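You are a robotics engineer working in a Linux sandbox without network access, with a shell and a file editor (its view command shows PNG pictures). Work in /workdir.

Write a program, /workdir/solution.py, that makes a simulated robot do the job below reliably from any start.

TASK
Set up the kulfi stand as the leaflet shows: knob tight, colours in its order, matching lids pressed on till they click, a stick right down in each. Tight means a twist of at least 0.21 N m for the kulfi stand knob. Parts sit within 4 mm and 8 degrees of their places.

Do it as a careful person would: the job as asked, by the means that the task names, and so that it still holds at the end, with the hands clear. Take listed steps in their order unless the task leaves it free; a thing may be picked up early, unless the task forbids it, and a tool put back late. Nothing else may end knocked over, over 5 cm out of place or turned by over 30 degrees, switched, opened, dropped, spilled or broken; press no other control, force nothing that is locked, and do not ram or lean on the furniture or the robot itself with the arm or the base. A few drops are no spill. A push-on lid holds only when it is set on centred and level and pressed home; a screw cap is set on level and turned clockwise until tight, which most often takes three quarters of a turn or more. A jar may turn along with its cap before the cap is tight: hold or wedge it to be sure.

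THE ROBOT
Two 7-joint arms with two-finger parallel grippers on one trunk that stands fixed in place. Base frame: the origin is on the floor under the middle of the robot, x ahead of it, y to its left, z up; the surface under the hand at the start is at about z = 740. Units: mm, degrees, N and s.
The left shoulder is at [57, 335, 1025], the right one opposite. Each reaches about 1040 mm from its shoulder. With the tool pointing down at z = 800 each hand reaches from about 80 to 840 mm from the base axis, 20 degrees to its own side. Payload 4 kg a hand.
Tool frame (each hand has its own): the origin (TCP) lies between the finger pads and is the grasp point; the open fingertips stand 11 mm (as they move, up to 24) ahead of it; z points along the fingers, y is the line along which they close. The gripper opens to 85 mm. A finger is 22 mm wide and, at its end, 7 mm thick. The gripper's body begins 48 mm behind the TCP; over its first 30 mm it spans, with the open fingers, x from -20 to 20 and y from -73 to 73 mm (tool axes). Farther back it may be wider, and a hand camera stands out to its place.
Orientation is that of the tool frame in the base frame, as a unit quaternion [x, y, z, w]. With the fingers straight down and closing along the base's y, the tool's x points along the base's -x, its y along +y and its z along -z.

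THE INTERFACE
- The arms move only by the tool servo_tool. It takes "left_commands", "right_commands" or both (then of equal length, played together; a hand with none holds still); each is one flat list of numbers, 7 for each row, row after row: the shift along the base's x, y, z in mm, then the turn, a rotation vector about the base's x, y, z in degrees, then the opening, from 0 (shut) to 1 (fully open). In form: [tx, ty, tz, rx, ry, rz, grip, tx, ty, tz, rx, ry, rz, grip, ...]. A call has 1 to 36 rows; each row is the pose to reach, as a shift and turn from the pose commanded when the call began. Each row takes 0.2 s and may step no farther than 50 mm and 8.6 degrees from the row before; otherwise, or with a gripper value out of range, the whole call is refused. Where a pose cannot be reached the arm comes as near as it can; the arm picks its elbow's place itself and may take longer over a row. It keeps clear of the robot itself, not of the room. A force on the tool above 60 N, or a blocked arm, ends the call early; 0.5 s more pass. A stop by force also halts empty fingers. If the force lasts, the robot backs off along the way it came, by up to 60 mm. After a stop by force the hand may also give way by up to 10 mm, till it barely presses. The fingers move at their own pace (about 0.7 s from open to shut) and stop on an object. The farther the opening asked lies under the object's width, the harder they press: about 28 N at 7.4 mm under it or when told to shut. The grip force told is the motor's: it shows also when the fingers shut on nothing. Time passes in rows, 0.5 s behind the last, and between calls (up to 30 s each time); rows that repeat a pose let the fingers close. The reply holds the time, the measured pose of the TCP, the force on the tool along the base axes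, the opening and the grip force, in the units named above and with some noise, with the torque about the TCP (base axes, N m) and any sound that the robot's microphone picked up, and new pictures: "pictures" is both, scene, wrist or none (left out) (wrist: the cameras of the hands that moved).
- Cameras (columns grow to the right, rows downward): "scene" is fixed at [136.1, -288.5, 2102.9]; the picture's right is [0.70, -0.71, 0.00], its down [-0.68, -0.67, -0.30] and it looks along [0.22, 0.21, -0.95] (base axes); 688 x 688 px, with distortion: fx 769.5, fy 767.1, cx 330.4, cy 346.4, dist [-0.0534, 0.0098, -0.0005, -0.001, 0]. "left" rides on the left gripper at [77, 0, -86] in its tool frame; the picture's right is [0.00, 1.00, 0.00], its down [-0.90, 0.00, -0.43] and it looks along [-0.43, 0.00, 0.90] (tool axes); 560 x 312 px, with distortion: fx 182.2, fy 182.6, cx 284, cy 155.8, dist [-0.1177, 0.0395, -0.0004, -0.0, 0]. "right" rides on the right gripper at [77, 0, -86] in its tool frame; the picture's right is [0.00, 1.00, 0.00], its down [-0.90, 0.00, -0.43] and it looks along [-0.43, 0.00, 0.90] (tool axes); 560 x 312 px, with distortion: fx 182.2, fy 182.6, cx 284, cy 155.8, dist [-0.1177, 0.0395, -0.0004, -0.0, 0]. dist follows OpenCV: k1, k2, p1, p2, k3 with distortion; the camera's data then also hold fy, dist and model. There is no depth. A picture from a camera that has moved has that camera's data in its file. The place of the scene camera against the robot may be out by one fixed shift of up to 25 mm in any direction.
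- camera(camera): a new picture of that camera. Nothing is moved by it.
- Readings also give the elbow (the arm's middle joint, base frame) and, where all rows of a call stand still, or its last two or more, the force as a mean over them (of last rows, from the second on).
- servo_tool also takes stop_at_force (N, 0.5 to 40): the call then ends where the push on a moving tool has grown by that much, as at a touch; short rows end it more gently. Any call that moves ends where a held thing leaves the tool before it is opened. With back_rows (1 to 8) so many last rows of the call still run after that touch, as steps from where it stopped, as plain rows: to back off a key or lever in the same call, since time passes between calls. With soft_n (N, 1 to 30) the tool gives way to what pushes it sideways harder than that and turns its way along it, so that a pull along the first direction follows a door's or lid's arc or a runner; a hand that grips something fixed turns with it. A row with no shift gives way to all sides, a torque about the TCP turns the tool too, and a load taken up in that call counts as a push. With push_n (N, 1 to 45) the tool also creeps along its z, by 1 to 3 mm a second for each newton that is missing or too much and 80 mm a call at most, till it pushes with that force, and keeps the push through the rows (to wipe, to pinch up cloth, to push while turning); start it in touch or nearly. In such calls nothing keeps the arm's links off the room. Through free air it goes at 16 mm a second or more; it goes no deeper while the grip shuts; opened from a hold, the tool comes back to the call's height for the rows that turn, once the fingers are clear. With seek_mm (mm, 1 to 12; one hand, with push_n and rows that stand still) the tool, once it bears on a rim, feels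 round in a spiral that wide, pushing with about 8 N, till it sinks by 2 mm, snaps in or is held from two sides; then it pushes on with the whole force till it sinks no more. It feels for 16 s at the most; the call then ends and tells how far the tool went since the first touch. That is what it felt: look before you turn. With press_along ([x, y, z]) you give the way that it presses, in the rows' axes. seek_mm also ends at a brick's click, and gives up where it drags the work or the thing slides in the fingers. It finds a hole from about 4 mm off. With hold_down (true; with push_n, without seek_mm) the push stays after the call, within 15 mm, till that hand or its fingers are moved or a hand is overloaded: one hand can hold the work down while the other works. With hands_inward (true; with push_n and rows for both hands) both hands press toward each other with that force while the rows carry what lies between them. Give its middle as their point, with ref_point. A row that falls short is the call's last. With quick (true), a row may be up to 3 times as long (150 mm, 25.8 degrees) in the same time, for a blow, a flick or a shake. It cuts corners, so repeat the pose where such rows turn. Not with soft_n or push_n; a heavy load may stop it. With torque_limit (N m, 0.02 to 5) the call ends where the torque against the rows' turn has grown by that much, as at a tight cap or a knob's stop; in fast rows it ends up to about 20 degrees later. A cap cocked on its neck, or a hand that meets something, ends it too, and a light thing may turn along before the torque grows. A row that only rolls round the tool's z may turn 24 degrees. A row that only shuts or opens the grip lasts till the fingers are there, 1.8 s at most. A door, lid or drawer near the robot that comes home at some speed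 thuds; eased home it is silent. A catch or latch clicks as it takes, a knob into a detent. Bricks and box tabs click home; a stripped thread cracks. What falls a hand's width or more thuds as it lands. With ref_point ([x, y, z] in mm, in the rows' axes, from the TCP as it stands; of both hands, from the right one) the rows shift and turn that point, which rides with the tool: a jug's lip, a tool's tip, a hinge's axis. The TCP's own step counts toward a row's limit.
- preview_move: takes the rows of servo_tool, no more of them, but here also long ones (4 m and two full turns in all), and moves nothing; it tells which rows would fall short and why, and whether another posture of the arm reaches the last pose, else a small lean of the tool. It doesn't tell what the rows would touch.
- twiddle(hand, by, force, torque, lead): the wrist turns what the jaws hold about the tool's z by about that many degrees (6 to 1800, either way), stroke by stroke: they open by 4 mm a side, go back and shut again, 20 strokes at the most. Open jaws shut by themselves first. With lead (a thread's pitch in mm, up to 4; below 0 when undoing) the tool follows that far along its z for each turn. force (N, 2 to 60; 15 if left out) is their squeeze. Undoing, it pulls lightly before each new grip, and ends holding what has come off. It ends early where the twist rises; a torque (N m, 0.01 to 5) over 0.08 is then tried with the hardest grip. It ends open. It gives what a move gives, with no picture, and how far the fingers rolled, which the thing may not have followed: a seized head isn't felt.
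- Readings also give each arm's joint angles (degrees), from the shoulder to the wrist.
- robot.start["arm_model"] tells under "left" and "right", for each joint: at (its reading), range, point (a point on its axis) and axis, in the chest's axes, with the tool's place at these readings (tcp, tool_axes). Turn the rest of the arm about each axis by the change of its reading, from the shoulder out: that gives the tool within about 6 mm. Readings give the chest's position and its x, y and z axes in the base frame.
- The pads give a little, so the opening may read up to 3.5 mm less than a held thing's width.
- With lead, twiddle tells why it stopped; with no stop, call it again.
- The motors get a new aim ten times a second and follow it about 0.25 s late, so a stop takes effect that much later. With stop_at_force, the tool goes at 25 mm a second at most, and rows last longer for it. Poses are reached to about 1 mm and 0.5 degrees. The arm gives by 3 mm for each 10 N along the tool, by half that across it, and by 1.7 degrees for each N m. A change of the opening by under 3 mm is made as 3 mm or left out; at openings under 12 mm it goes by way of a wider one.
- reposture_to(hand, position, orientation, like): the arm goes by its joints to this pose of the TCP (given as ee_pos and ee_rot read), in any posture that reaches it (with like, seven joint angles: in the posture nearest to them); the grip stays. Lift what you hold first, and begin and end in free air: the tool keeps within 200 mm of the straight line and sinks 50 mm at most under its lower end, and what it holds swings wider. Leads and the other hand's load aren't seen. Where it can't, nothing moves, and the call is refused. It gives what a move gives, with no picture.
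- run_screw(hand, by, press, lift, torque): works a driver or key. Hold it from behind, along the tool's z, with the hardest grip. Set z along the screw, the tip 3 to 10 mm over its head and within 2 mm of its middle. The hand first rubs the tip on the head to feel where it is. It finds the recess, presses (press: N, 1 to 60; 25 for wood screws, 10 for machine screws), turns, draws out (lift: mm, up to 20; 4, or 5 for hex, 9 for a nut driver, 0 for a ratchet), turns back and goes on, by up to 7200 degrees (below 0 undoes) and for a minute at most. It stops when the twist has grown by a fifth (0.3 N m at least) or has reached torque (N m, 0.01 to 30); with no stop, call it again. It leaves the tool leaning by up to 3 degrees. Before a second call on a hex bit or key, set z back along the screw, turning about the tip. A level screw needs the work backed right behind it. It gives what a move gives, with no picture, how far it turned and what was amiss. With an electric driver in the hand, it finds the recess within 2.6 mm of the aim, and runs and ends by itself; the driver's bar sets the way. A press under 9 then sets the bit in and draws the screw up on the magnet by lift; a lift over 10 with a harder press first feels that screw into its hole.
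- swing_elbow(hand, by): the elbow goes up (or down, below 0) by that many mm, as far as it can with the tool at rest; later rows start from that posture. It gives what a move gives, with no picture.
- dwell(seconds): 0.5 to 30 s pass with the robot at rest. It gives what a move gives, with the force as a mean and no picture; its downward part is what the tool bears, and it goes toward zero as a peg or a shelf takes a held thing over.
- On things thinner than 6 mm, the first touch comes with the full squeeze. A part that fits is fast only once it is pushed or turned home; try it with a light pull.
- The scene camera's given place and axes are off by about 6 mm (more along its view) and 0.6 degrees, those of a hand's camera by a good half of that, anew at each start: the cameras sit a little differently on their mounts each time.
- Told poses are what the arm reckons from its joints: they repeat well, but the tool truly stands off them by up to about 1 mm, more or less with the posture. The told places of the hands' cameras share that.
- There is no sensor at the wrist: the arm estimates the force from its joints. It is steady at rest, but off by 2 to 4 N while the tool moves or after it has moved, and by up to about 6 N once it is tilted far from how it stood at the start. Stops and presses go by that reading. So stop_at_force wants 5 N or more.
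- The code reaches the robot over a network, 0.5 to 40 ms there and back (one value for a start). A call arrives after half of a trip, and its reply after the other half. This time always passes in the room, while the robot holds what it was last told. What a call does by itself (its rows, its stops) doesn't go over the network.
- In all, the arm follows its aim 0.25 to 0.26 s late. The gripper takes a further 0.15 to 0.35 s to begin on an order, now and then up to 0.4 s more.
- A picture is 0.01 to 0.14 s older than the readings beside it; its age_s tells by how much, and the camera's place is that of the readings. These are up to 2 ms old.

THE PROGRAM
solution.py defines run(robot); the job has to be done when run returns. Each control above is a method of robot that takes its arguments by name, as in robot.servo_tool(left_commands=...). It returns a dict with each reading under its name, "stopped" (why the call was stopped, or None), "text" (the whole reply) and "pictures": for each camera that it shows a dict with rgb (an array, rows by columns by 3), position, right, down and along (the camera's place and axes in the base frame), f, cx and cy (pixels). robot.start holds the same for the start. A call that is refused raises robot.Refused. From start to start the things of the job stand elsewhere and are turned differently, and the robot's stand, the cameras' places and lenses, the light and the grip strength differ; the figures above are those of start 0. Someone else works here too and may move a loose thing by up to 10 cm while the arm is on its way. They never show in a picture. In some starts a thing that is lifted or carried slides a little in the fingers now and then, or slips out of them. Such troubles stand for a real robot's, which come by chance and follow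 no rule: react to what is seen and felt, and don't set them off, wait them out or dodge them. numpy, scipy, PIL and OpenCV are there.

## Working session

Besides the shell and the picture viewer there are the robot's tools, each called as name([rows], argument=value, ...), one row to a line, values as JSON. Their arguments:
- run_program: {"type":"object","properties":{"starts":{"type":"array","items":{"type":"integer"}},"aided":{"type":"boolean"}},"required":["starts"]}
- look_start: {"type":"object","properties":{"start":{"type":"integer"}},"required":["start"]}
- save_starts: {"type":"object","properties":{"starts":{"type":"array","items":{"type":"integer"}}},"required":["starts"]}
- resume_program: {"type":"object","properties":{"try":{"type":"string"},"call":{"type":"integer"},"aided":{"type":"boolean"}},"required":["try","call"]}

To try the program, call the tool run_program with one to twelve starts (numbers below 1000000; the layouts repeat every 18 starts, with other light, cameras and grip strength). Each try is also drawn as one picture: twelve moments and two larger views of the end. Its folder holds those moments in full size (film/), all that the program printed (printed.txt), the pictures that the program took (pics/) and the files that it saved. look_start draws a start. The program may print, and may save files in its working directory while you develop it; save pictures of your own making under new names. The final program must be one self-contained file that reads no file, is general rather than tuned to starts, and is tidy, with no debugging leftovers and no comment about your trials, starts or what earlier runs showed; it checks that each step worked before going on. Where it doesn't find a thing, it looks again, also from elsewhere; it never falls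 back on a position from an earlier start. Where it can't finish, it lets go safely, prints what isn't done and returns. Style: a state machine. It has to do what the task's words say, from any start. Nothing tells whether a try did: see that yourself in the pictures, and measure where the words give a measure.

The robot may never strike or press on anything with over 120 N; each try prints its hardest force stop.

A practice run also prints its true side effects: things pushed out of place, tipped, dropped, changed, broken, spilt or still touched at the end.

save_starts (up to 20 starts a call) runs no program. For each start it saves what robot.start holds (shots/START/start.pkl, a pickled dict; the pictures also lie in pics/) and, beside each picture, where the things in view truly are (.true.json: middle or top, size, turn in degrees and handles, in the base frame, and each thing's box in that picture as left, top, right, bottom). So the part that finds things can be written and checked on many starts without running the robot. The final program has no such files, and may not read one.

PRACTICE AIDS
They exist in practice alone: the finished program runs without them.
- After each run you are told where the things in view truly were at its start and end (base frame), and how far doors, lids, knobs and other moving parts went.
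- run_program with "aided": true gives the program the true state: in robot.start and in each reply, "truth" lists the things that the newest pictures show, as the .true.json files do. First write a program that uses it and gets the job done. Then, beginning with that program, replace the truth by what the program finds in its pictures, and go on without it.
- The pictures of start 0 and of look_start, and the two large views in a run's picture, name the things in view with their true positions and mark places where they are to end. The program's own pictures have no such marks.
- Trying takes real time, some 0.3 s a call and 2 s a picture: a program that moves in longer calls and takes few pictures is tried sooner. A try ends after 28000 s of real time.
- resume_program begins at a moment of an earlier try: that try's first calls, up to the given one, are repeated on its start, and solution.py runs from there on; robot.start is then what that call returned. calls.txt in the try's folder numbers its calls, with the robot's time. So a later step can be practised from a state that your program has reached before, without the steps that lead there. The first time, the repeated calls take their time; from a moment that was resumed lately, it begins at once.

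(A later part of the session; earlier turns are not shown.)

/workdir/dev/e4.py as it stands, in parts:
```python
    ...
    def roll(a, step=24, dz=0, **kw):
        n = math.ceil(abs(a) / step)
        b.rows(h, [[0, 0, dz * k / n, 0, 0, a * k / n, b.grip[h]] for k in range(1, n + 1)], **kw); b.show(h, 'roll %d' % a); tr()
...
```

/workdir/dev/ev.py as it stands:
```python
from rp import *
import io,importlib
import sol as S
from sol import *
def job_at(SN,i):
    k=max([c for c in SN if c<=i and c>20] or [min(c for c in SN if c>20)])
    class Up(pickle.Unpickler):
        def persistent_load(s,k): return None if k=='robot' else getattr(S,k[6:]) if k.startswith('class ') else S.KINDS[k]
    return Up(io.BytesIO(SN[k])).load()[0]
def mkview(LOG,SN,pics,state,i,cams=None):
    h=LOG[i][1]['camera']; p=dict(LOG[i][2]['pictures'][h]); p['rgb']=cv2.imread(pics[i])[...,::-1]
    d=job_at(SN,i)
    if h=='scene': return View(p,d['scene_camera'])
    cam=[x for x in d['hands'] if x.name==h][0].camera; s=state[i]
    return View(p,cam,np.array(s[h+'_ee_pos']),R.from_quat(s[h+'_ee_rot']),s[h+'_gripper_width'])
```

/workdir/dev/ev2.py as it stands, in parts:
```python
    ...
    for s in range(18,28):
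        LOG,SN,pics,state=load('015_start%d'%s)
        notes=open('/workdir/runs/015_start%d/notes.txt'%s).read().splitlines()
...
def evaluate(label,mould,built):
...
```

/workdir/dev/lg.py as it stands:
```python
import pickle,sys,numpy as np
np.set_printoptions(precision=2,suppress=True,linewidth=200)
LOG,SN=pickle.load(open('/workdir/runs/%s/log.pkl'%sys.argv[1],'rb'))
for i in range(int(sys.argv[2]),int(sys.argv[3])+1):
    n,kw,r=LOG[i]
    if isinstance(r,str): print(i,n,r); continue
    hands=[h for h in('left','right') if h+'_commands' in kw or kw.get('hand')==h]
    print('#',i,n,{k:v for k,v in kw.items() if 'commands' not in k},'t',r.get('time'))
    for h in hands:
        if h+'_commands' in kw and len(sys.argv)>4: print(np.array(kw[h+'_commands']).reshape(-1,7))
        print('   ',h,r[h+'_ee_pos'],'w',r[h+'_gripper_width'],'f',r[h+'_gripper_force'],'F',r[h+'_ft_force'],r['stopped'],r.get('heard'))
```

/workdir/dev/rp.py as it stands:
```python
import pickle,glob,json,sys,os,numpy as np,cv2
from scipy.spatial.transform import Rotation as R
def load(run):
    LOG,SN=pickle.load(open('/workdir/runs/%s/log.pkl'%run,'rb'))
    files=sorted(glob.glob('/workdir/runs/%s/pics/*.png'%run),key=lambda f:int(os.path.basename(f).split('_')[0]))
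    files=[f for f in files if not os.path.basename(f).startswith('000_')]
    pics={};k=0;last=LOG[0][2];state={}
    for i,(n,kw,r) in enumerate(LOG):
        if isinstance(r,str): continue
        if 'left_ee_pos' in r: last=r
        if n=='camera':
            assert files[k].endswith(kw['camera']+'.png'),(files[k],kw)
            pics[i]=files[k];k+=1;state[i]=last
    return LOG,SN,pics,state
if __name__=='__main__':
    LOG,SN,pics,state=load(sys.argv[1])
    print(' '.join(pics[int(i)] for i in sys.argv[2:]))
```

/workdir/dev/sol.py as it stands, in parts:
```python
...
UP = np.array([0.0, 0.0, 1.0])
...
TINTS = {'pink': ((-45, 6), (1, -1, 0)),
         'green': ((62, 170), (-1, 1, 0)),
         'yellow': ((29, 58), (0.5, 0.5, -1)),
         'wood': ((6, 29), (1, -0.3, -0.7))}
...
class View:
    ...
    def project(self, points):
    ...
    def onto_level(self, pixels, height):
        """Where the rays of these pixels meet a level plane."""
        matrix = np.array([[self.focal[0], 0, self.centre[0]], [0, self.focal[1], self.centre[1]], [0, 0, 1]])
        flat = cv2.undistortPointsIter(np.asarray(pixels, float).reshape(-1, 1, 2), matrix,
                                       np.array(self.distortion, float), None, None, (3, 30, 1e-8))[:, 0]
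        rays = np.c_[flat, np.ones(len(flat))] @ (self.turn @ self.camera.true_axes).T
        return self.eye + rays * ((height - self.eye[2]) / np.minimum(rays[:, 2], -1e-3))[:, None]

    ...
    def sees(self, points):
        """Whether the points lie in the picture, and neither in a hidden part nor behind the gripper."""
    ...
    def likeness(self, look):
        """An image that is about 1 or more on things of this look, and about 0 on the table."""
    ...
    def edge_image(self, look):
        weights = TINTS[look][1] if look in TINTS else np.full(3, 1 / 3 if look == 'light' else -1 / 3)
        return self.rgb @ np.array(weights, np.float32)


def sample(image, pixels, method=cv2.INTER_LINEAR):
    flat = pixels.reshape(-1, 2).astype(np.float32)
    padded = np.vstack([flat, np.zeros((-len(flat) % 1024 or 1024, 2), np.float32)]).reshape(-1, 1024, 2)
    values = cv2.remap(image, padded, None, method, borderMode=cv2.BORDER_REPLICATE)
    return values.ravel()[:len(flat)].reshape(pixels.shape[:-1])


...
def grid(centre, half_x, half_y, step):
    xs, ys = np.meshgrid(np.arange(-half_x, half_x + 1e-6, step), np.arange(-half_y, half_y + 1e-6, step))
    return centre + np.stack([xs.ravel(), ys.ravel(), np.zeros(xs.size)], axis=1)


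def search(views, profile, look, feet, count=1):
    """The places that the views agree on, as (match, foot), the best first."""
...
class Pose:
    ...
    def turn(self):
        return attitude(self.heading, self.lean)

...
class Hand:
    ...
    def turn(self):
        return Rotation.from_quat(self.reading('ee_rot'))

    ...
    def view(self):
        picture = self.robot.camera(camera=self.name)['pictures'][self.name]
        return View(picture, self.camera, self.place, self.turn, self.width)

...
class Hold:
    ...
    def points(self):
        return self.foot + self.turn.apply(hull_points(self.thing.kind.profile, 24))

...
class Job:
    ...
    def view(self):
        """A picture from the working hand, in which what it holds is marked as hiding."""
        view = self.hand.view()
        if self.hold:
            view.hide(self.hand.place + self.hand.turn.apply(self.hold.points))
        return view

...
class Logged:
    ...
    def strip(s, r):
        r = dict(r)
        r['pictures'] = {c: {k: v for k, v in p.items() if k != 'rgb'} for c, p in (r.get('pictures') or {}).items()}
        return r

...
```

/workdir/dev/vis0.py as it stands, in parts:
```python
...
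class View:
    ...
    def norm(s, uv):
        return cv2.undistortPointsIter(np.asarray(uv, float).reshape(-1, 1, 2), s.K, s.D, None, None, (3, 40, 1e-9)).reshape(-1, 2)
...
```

```bash
cd /workdir/dev; cat > ev3.py <<'E'
from ev2 import *
m,b=((0,13),(73,21),(85,21)),((48,18.2),(73,21),(85,21))
TINTS['green']=((62,170),(-0.7,1,-0.3))
def mk(mix,smooth,thr):
  def find_edges(view, points, look, reach):
    pixels = view.project(points)
    corners = cv2.convexHull(pixels.astype(np.float32), returnPoints=False)[:, 0]
    corners = np.r_[corners, corners[0]]
    sides = np.diff(pixels[corners], axis=0)
    lengths = np.linalg.norm(sides, axis=1) + 1e-9
    run = np.r_[0, np.cumsum(lengths)]
    stations = np.arange(0.5, run[-1], max(1.5, run[-1] / 150))
    side = np.searchsorted(run, stations) - 1
    share = ((stations - run[side]) / lengths[side])[:, None]
    on = points[corners[side]] * (1 - share) + points[corners[side + 1]] * share
    at = view.project(on)
    normals = sides[side][:, ::-1] * (1, -1) / lengths[side][:, None]
    normals *= np.sign(((at - pixels.mean(0)) * normals).sum(1))[:, None]
    steps = np.arange(-reach - 1, reach + 1.01, 0.25)
    def falls(img):
        a = sample(img, at[:, None] + steps[:, None] * normals[:, None], cv2.INTER_CUBIC)
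        if smooth: a=(a+np.roll(a,1,0)+np.roll(a,-1,0))/3
        return a[:, :-8] - a[:, 8:]
    fall=falls(view.edge_image(look))
    if mix:
        lum=falls(view.edge_image('light'))
        fall=np.sqrt(np.maximum(fall,0)*np.hypot(fall,mix*lum))
    best = fall.argmax(1)
    seen = view.sees(on)
    good = seen & (best > 0) & (best < fall.shape[1] - 1) & (fall.max(1) > thr)
    rows, best = np.flatnonzero(good), best[good]
    before, peak, after = (fall[rows, best + k] for k in (-1, 0, 1))
    offsets = steps[4:][best] + 0.125 * (before - after) / (before - 2 * peak + after - 1e-6)
    return on[good], at[good] + offsets[:, None] * normals[good], normals[good], seen.sum()
  return find_edges
for a in ((0,0,6),(0,1,5),(1,1,6),(.5,1,6)):
    S.find_edges=mk(*a); evaluate(str(a),m,b)
E
python ev3.py; python - <<'E'
from rp import *
LOG,SN,pics,state=load('015_start21')
print({t['name'] for i in pics for t in LOG[i][2]['truth']})
E
```

```text
(0, 0, 6)
  ('built', 'lid', 'yellow')   n 12 err rms 1.27 max 1.91  sup mean 0.92 min 0.79  g -0.49..0.09
  ('built', 'mould', 'green')  n 30 err rms 1.10 max 2.09  sup mean 0.87 min 0.62  g -0.21..0.32
  ('built', 'mould', 'pink')   n 24 err rms 0.98 max 1.84  sup mean 0.95 min 0.83  g -0.08..0.35
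  ('built', 'mould', 'yellow') n 21 err rms 1.00 max 1.80  sup mean 0.93 min 0.79  g -0.16..0.24
  ('locate', 'lid', 'yellow')  n 14 err rms 0.88 max 1.34  sup mean 0.96 min 0.86  g -0.48..0.28
  ('locate', 'mould', 'green') n 26 err rms 1.00 max 2.21  sup mean 0.88 min 0.74  g -0.10..0.54
  ('locate', 'mould', 'pink')  n 17 err rms 1.01 max 1.70  sup mean 0.98 min 0.93  g 0.08..0.49
  ('locate', 'mould', 'yellow') n 13 err rms 1.08 max 1.93  sup mean 0.96 min 0.92  g -0.12..0.28
(0, 1, 5)
  ('built', 'lid', 'yellow')   n 12 err rms 1.27 max 1.86  sup mean 0.93 min 0.78  g -0.49..0.11
  ('built', 'mould', 'green')  n 30 err rms 1.09 max 2.10  sup mean 0.90 min 0.65  g -0.20..0.33
  ('built', 'mould', 'pink')   n 24 err rms 0.97 max 1.80  sup mean 0.97 min 0.88  g -0.07..0.35
  ('built', 'mould', 'yellow') n 21 err rms 0.99 max 1.73  sup mean 0.95 min 0.84  g -0.16..0.24
  ('locate', 'lid', 'yellow')  n 14 err rms 0.88 max 1.35  sup mean 0.97 min 0.89  g -0.49..0.28
  ('locate', 'mould', 'green') n 26 err rms 1.00 max 2.21  sup mean 0.93 min 0.81  g -0.06..0.55
  ('locate', 'mould', 'pink')  n 17 err rms 0.99 max 1.67  sup mean 0.99 min 0.95  g 0.08..0.51
  ('locate', 'mould', 'yellow') n 13 err rms 1.08 max 1.89  sup mean 0.98 min 0.93  g -0.13..0.28
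(1, 1, 6)
  ('built', 'lid', 'yellow')   n 12 err rms 1.26 max 1.70  sup mean 0.91 min 0.80  g -0.43..0.16
  ('built', 'mould', 'green')  n 30 err rms 1.16 max 2.15  sup mean 0.93 min 0.75  g -0.30..0.19
  ('built', 'mould', 'pink')   n 24 err rms 0.99 max 1.79  sup mean 0.96 min 0.77  g -0.25..0.19
  ('built', 'mould', 'yellow') n 21 err rms 1.09 max 1.77  sup mean 0.93 min 0.79  g -0.38..0.10
  ('locate', 'lid', 'yellow')  n 14 err rms 0.89 max 1.25  sup mean 0.92 min 0.74  g -0.54..0.22
  ('locate', 'mould', 'green') n 26 err rms 0.98 max 2.37  sup mean 0.89 min 0.77  g -0.32..0.30
  ('locate', 'mould', 'pink')  n 17 err rms 0.99 max 1.72  sup mean 0.99 min 0.94  g -0.07..0.56
  ('locate', 'mould', 'yellow') n 13 err rms 1.08 max 1.95  sup mean 0.97 min 0.91  g -0.19..0.33
(0.5, 1, 6)
  ('built', 'lid', 'yellow')   n 12 err rms 1.27 max 1.81  sup mean 0.92 min 0.78  g -0.48..0.14
  ('built', 'mould', 'green')  n 30 err rms 1.15 max 2.14  sup mean 0.93 min 0.76  g -0.23..0.19
  ('built', 'mould', 'pink')   n 24 err rms 0.99 max 1.80  sup mean 0.98 min 0.84  g -0.23..0.27
  ('built', 'mould', 'yellow') n 21 err rms 1.01 max 1.65  sup mean 0.95 min 0.85  g -0.21..0.16
  ('locate', 'lid', 'yellow')  n 14 err rms 0.88 max 1.30  sup mean 0.96 min 0.85  g -0.49..0.26
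  ('locate', 'mould', 'green') n 26 err rms 0.98 max 2.32  sup mean 0.92 min 0.76  g -0.17..0.35
  ('locate', 'mould', 'pink')  n 17 err rms 0.98 max 1.67  sup mean 1.00 min 0.97  g 0.05..0.52
  ('locate', 'mould', 'yellow') n 13 err rms 1.06 max 1.89  sup mean 0.98 min 0.93  g -0.14..0.30
{'kulfi stick', 'kulfi stand knob', 'kulfi stand', 'filled kulfi mould', 'holed kulfi plate', 'kulfi mould lid'}
```

```bash
cd /workdir/runs; grep -v taken 016_start19/notes.txt | grep -B8 -A8 "#42 " | cut -c1-200; python /workdir/dev/lg.py 016_start19 36 44; python - <<'E'
import pickle
LOG,SN=pickle.load(open('/workdir/runs/016_start19/log.pkl','rb'))
print(LOG[0][2]['arm_model']['right'])
E
grep -l preview_move */calls.txt | head; grep -h -i -A3 "preview" */printed.txt | head -20 | cut -c1-300
```

```text
  68.2 #26 grasp left 0.01 err [-0.69 -0.38  0.01]
  70.0 #27 shut 40.60 40.3 [-0.59 -0.28  0.31]
  70.0 #28 hold mould dry sup 0.00 g 0.00 shift [0. 0. 0.] tilt [0. 0. 0.] w 40.60
  83.8 #34 LIFT 2 ok
  83.8 #34 plan mould 0 cost 0.13 left lean 5.00 heading -10.00 from [487. 317. 740.]
  89.1 #36 grasp left 0.01 err [-0.02 -0.09  0.01]
  90.7 #37 shut 41.70 39.5 [-0.02 -0.09  0.11]
  90.7 #38 hold mould dry sup 0.37 g 0.12 shift [0.89 0.36 1.08] tilt [-0.28  1.96  0.  ] w 41.70
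  98.8 #42   ! {'heard': 'thud'}
  98.8 #42   STOP stopped in row 6 (left hand): the held thing left the tool; the commanded pose is now the measured one
 107.1 #45 LIFT 3 ok
 107.1 #45 plan mould 0 cost 0.11 left lean 5.00 heading -20.00 from [521. 201. 740.]
 112.2 #47 grasp left 0.51 err [0.11 0.32 0.51]
 113.8 #48 shut 40.60 39.4 [0.21 0.52 0.61]
 113.8 #49 hold mould dry sup 0.00 g 0.00 shift [0. 0. 0.] tilt [0. 0. 0.] w 40.60
 127.7 #55 LIFT 4 ok
 127.7 #55 plan mould 0 cost 0.11 left lean 5.00 heading -20.00 from [521. 201. 740.]
 132.3 #57 grasp left 0.11 err [ 0.01 -0.08  0.11]
# 36 servo_tool {'stop_at_force': 8.0} t 89.1
    left [487.6, 316.8, 814.8] w 60.5 f 0.0 F [1.2, -0.9, 1.6] None None
# 37 servo_tool {} t 90.7
    left [487.6, 316.8, 814.9] w 41.7 f 39.5 F [1.3, -0.8, 1.6] None None
# 38 camera {'camera': 'left'} t None
# 39 servo_tool {} t 94.6
    left [576.6, 38.3, 954.2] w 41.7 f 39.0 F [0.1, -1.3, -0.6] None None
# 40 camera {'camera': 'left'} t None
# 41 servo_tool {} t 97.3
    left [487.9, 317.9, 927.7] w 41.7 f 39.5 F [1.3, -1.1, 0.8] None None
# 42 servo_tool {'stop_at_force': 8.0} t 98.8
    left [487.4, 317.1, 905.7] w 30.0 f 1.4 F [0.5, -0.7, 1.7] stopped in row 6 (left hand): the held thing left the tool; the commanded pose is now the measured one thud
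# 43 servo_tool {'stop_at_force': 8.0} t 104.1
    left [487.5, 317.2, 800.3] w 0.0 f 32.5 F [0.2, -1.2, 0.3] None None
# 44 servo_tool {} t 105.6
    left [487.5, 317.2, 800.3] w 51.5 f 0.1 F [0.2, -1.3, 0.4] None None
{'at': [6.23, 19.81, -32.66, 76.05, 10.61, 87.17, 142.07], 'range': [[-175.0, 175.0], [-126.0, 126.0], [-175.0, 175.0], [2.0, 145.0], [-175.0, 175.0], [-117.0, 117.0], [-175.0, 175.0]], 'point': [[60.0, -330.0, -128.4], [60.6, -335.3, 0.0], [132.2, -333.9, 197.9], [199.2, -321.2, 397.0], [359.8, -188.5, 387.7], [443.2, -123.4, 382.4], [443.1, -123.5, 215.0]], 'axis': [[0.0, 0.0, 1.0], [-0.1086, 0.9941, 0.0], [-0.3369, -0.0368, -0.9408], [-0.5961, 0.7818, 0.1829], [-0.7886, -0.6129, 0.0501], [-0.6137, 0.7895, -0.001], [0.0, 0.0012, 1.0]], 'slides': [False, False, False, False, False, False, False], 'tcp': [443.1, -123.6, 72.9], 'tool_axes': [[-1.0, 0.0012, 0.0], [0.0012, 1.0, -0.0012], [0.0, -0.0012, -1.0]]}
```

```bash
cd /workdir/dev; python - <<'E'
from ev import *
ims=[]
for s in range(18,28):
    L=load('015_start%d'%s); LOG,SN,pics,state=L
    i=[i for i in pics if LOG[i][1]['camera']=='scene'][0]
    v=mkview(*L,i); d=job_at(SN,30); st=d['stand'].foot
    g=grid(st+(100,0,0),500,800,4).reshape(401,251,3)
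    px=v.project(g)
    im=np.dstack([sample(v.rgb[...,k].copy(),px) for k in (2,1,0)]).clip(0,255).astype(np.uint8).transpose(1,0,2)[::-1,::-1].copy()
    for dx in (-200,0,200,300): cv2.line(im,(0,int(250-(dx+400)/4)),(401,int(250-(dx+400)/4)),(255,255,0),1)
    cv2.putText(im,'%d %d,%d'%(s,*st[:2]),(5,15),0,.5,(0,0,255),1)
    ims.append(im)
ims+= [ims[0]*0]*2
cv2.imwrite('/workdir/v/a.png',np.vstack([np.hstack(ims[k:k+3]) for k in (0,3,6,9)]))
E
```

```text
(no output)
```

View /workdir/v/a.png

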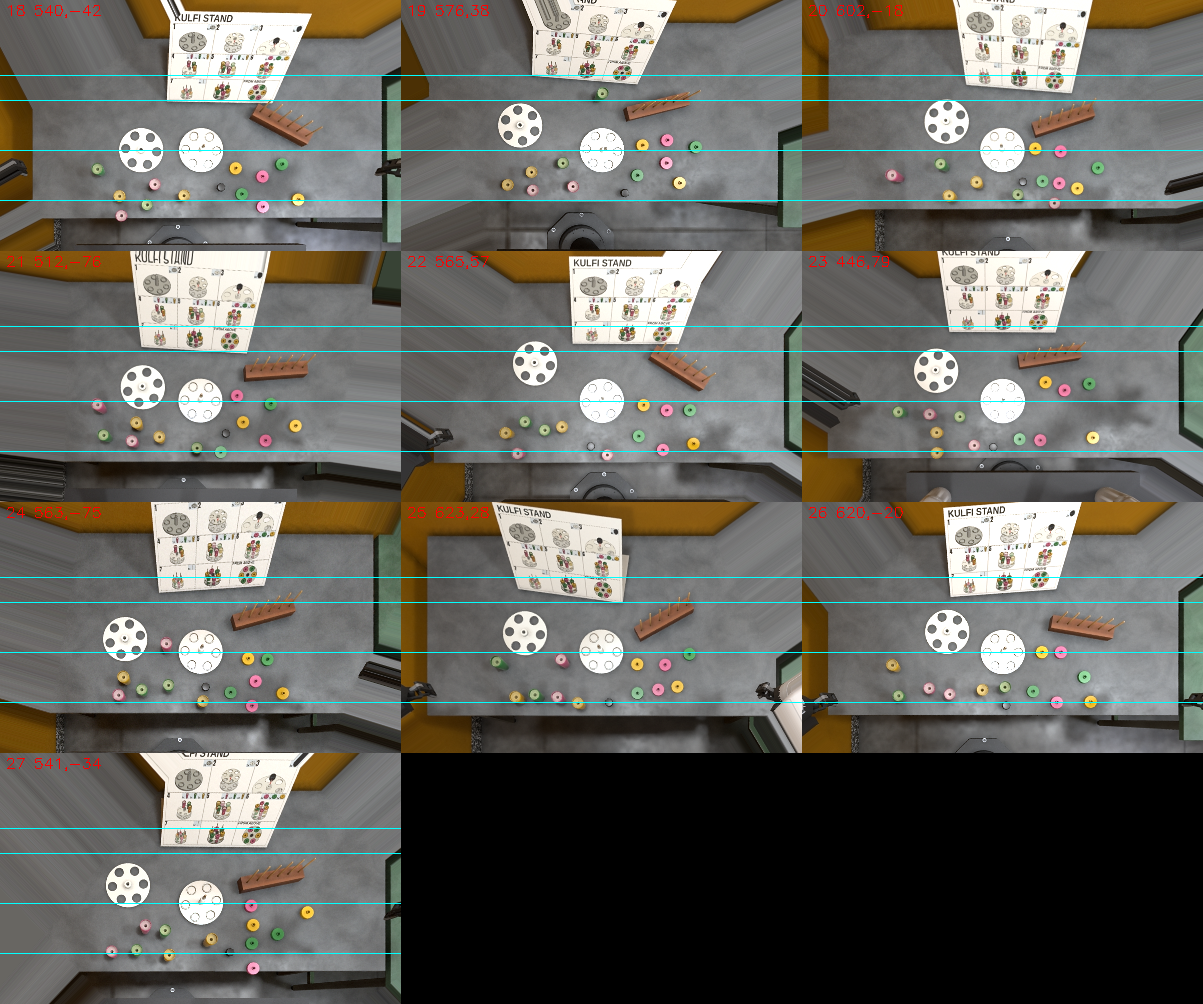

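```bash
cd /workdir/dev; python - <<'E'
from ev import *
from scipy.optimize import least_squares
L=load('015_start25'); LOG,SN,pics,state=L
i=[i for i in pics if LOG[i][1]['camera']=='scene'][0]
v=mkview(*L,i)
m=(v.likeness('light')>1).astype(np.uint8)
cs,_=cv2.findContours(m,cv2.RETR_EXTERNAL,cv2.CHAIN_APPROX_NONE)
c=max(cs,key=cv2.contourArea); q=cv2.approxPolyDP(c,4,True)[:,0]; print(q); print(v.onto_level(q,740),v.eye)
cv2.imwrite('/workdir/v/a.png',cv2.imread(pics[i]))
E
```

```text
[[365  49]
 [312 177]
 [464 302]
 [522 243]
 [512 233]
 [545 184]]
[[1225.47  465.    740.  ]
 [ 878.43  359.28  740.  ]
 [ 824.06  -55.78  740.  ]
 [1006.15  -81.73  740.  ]
 [1013.86  -53.08  740.  ]
 [1156.98  -49.33  740.  ]] [ 203.42 -175.22 2077.12]
```

View /workdir/v/a.png

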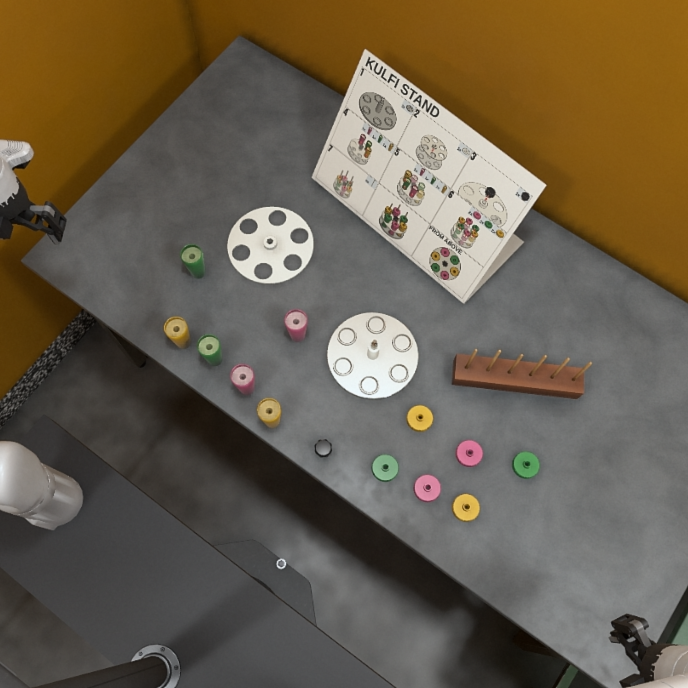

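```bash
cd /workdir/dev; python - <<'E'
from ev import *
for s in range(18,28):
    L=load('015_start%d'%s); LOG,SN,pics,state=L
    d=job_at(SN,30); rack=d['rack']
    out=[]
    for i in list(pics)[1:14]:
        if LOG[i][1]['camera']=='scene': continue
        v=mkview(*L,i)
        if np.linalg.norm(v.eye-rack.place)>480: continue
        hsv=cv2.cvtColor(v.rgb,cv2.COLOR_RGB2HSV)
        P=[]
        for t in LOG[i][2]['truth']:
            if 'stick' in t['name']:
                p=np.array(t['centre'])+np.arange(35,60,3)[:,None]*UP
                if not v.sees(p).all(): continue
                px=v.project(p)[:,None]+np.array([(a,b) for a in(-1.5,0,1.5) for b in(-1.5,0,1.5)])
                k=sample(v.edge_image('wood'),px).argmax(1); px=px[np.arange(len(k)),k]
                P.append(np.stack([sample(hsv[...,c].copy(),px,0) for c in range(3)],1))
        g=rack.place+rack.turn.apply(grid(np.zeros(3),110,18,6))
        if P and v.sees(g).mean()>.5:
            P=np.vstack(P); Q=np.stack([sample(hsv[...,c].copy(),v.project(g[v.sees(g)]),0) for c in range(3)],1)
            out.append('%s stick h %s s %.2f v %.0f | rack h %s s %.2f v %.0f'%(LOG[i][1]['camera'][0],np.percentile(P[:,0],(15,50,85)).round(),np.median(P[:,1]),np.median(P[:,2]),np.percentile(Q[:,0],(15,50,85)).round(),np.median(Q[:,1]),np.median(Q[:,2])))
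    print(s,*out[:2],sep='\n   ')
E
cd ../runs; grep -h "locate\|stand \|rack " 015_start*/notes.txt | python3 -c "
import sys,re,numpy as np
for l in sys.stdin:
    m=re.search(r'\[(.*?)\]',l)
    if not m or 'calib' in l: continue
    try: v=np.array(m[1].split(),float)
    except: continue
    s=re.search(r'sup (\S+)',l)
    if np.linalg.norm(v)>12 and (not s or float(s[1])>0.6): print(l.strip()[:170])
" | head -20
```

```text
18
   r stick h [30. 31. 32.] s 0.46 v 128 | rack h [19. 20. 22.] s 0.55 v 130
19
   l stick h [30. 31. 32.] s 0.57 v 153 | rack h [20. 21. 23.] s 0.57 v 133
   l stick h [31. 31. 32.] s 0.55 v 146 | rack h [19. 21. 25.] s 0.53 v 135
20
   r stick h [29. 31. 33.] s 0.41 v 159 | rack h [19. 20. 22.] s 0.54 v 135
   r stick h [31. 31. 32.] s 0.62 v 140 | rack h [18. 20. 30.] s 0.51 v 138
21
   r stick h [29. 31. 33.] s 0.43 v 145 | rack h [19. 20. 22.] s 0.54 v 125
   l stick h [30. 31. 32.] s 0.54 v 151 | rack h [19. 21. 29.] s 0.50 v 139
22
   r stick h [29. 31. 33.] s 0.44 v 153 | rack h [19. 20. 23.] s 0.54 v 133
23
   l stick h [32. 32. 33.] s 0.52 v 170 | rack h [21. 21. 23.] s 0.57 v 141
   l stick h [29. 30. 32.] s 0.53 v 132 | rack h [20. 21. 24.] s 0.54 v 123
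24
   r stick h [31. 32. 33.] s 0.42 v 160 | rack h [19. 20. 22.] s 0.55 v 131
   l stick h [32. 32. 33.] s 0.57 v 149 | rack h [20. 21. 25.] s 0.58 v 135
25
   r stick h [31. 31. 33.] s 0.41 v 155 | rack h [20. 21. 22.] s 0.56 v 129
   r stick h [30. 31. 32.] s 0.59 v 144 | rack h [19. 21. 30.] s 0.53 v 135
26
   r stick h [30. 31. 32.] s 0.46 v 154 | rack h [19. 20. 22.] s 0.52 v 132
27
   r stick h [30. 32. 32.] s 0.41 v 156 | rack h [19. 20. 22.] s 0.52 v 130
   r stick h [30. 31. 32.] s 0.61 v 139 | rack h [19. 20. 30.] s 0.50 v 136
61.6 #29 locate plate light 120 match 0.89 sup 0.99 g 1.15 moved [ 33.66 -29.09   0.  ] at [574.32 166.73 740.  ]
64.0 #31 locate plate light 120 match 1.00 sup 1.00 g 0.36 moved [ 29.05 -24.76   0.  ] at [603.38 141.97 740.  ]
62.0 #29 locate plate light 120 match 1.00 sup 0.99 g 0.64 moved [36.81 28.38  0.  ] at [650.21 283.55 740.  ]
64.4 #31 locate plate light 120 match 1.00 sup 1.00 g 0.21 moved [42.09 32.26  0.  ] at [692.3  315.81 740.  ]
```

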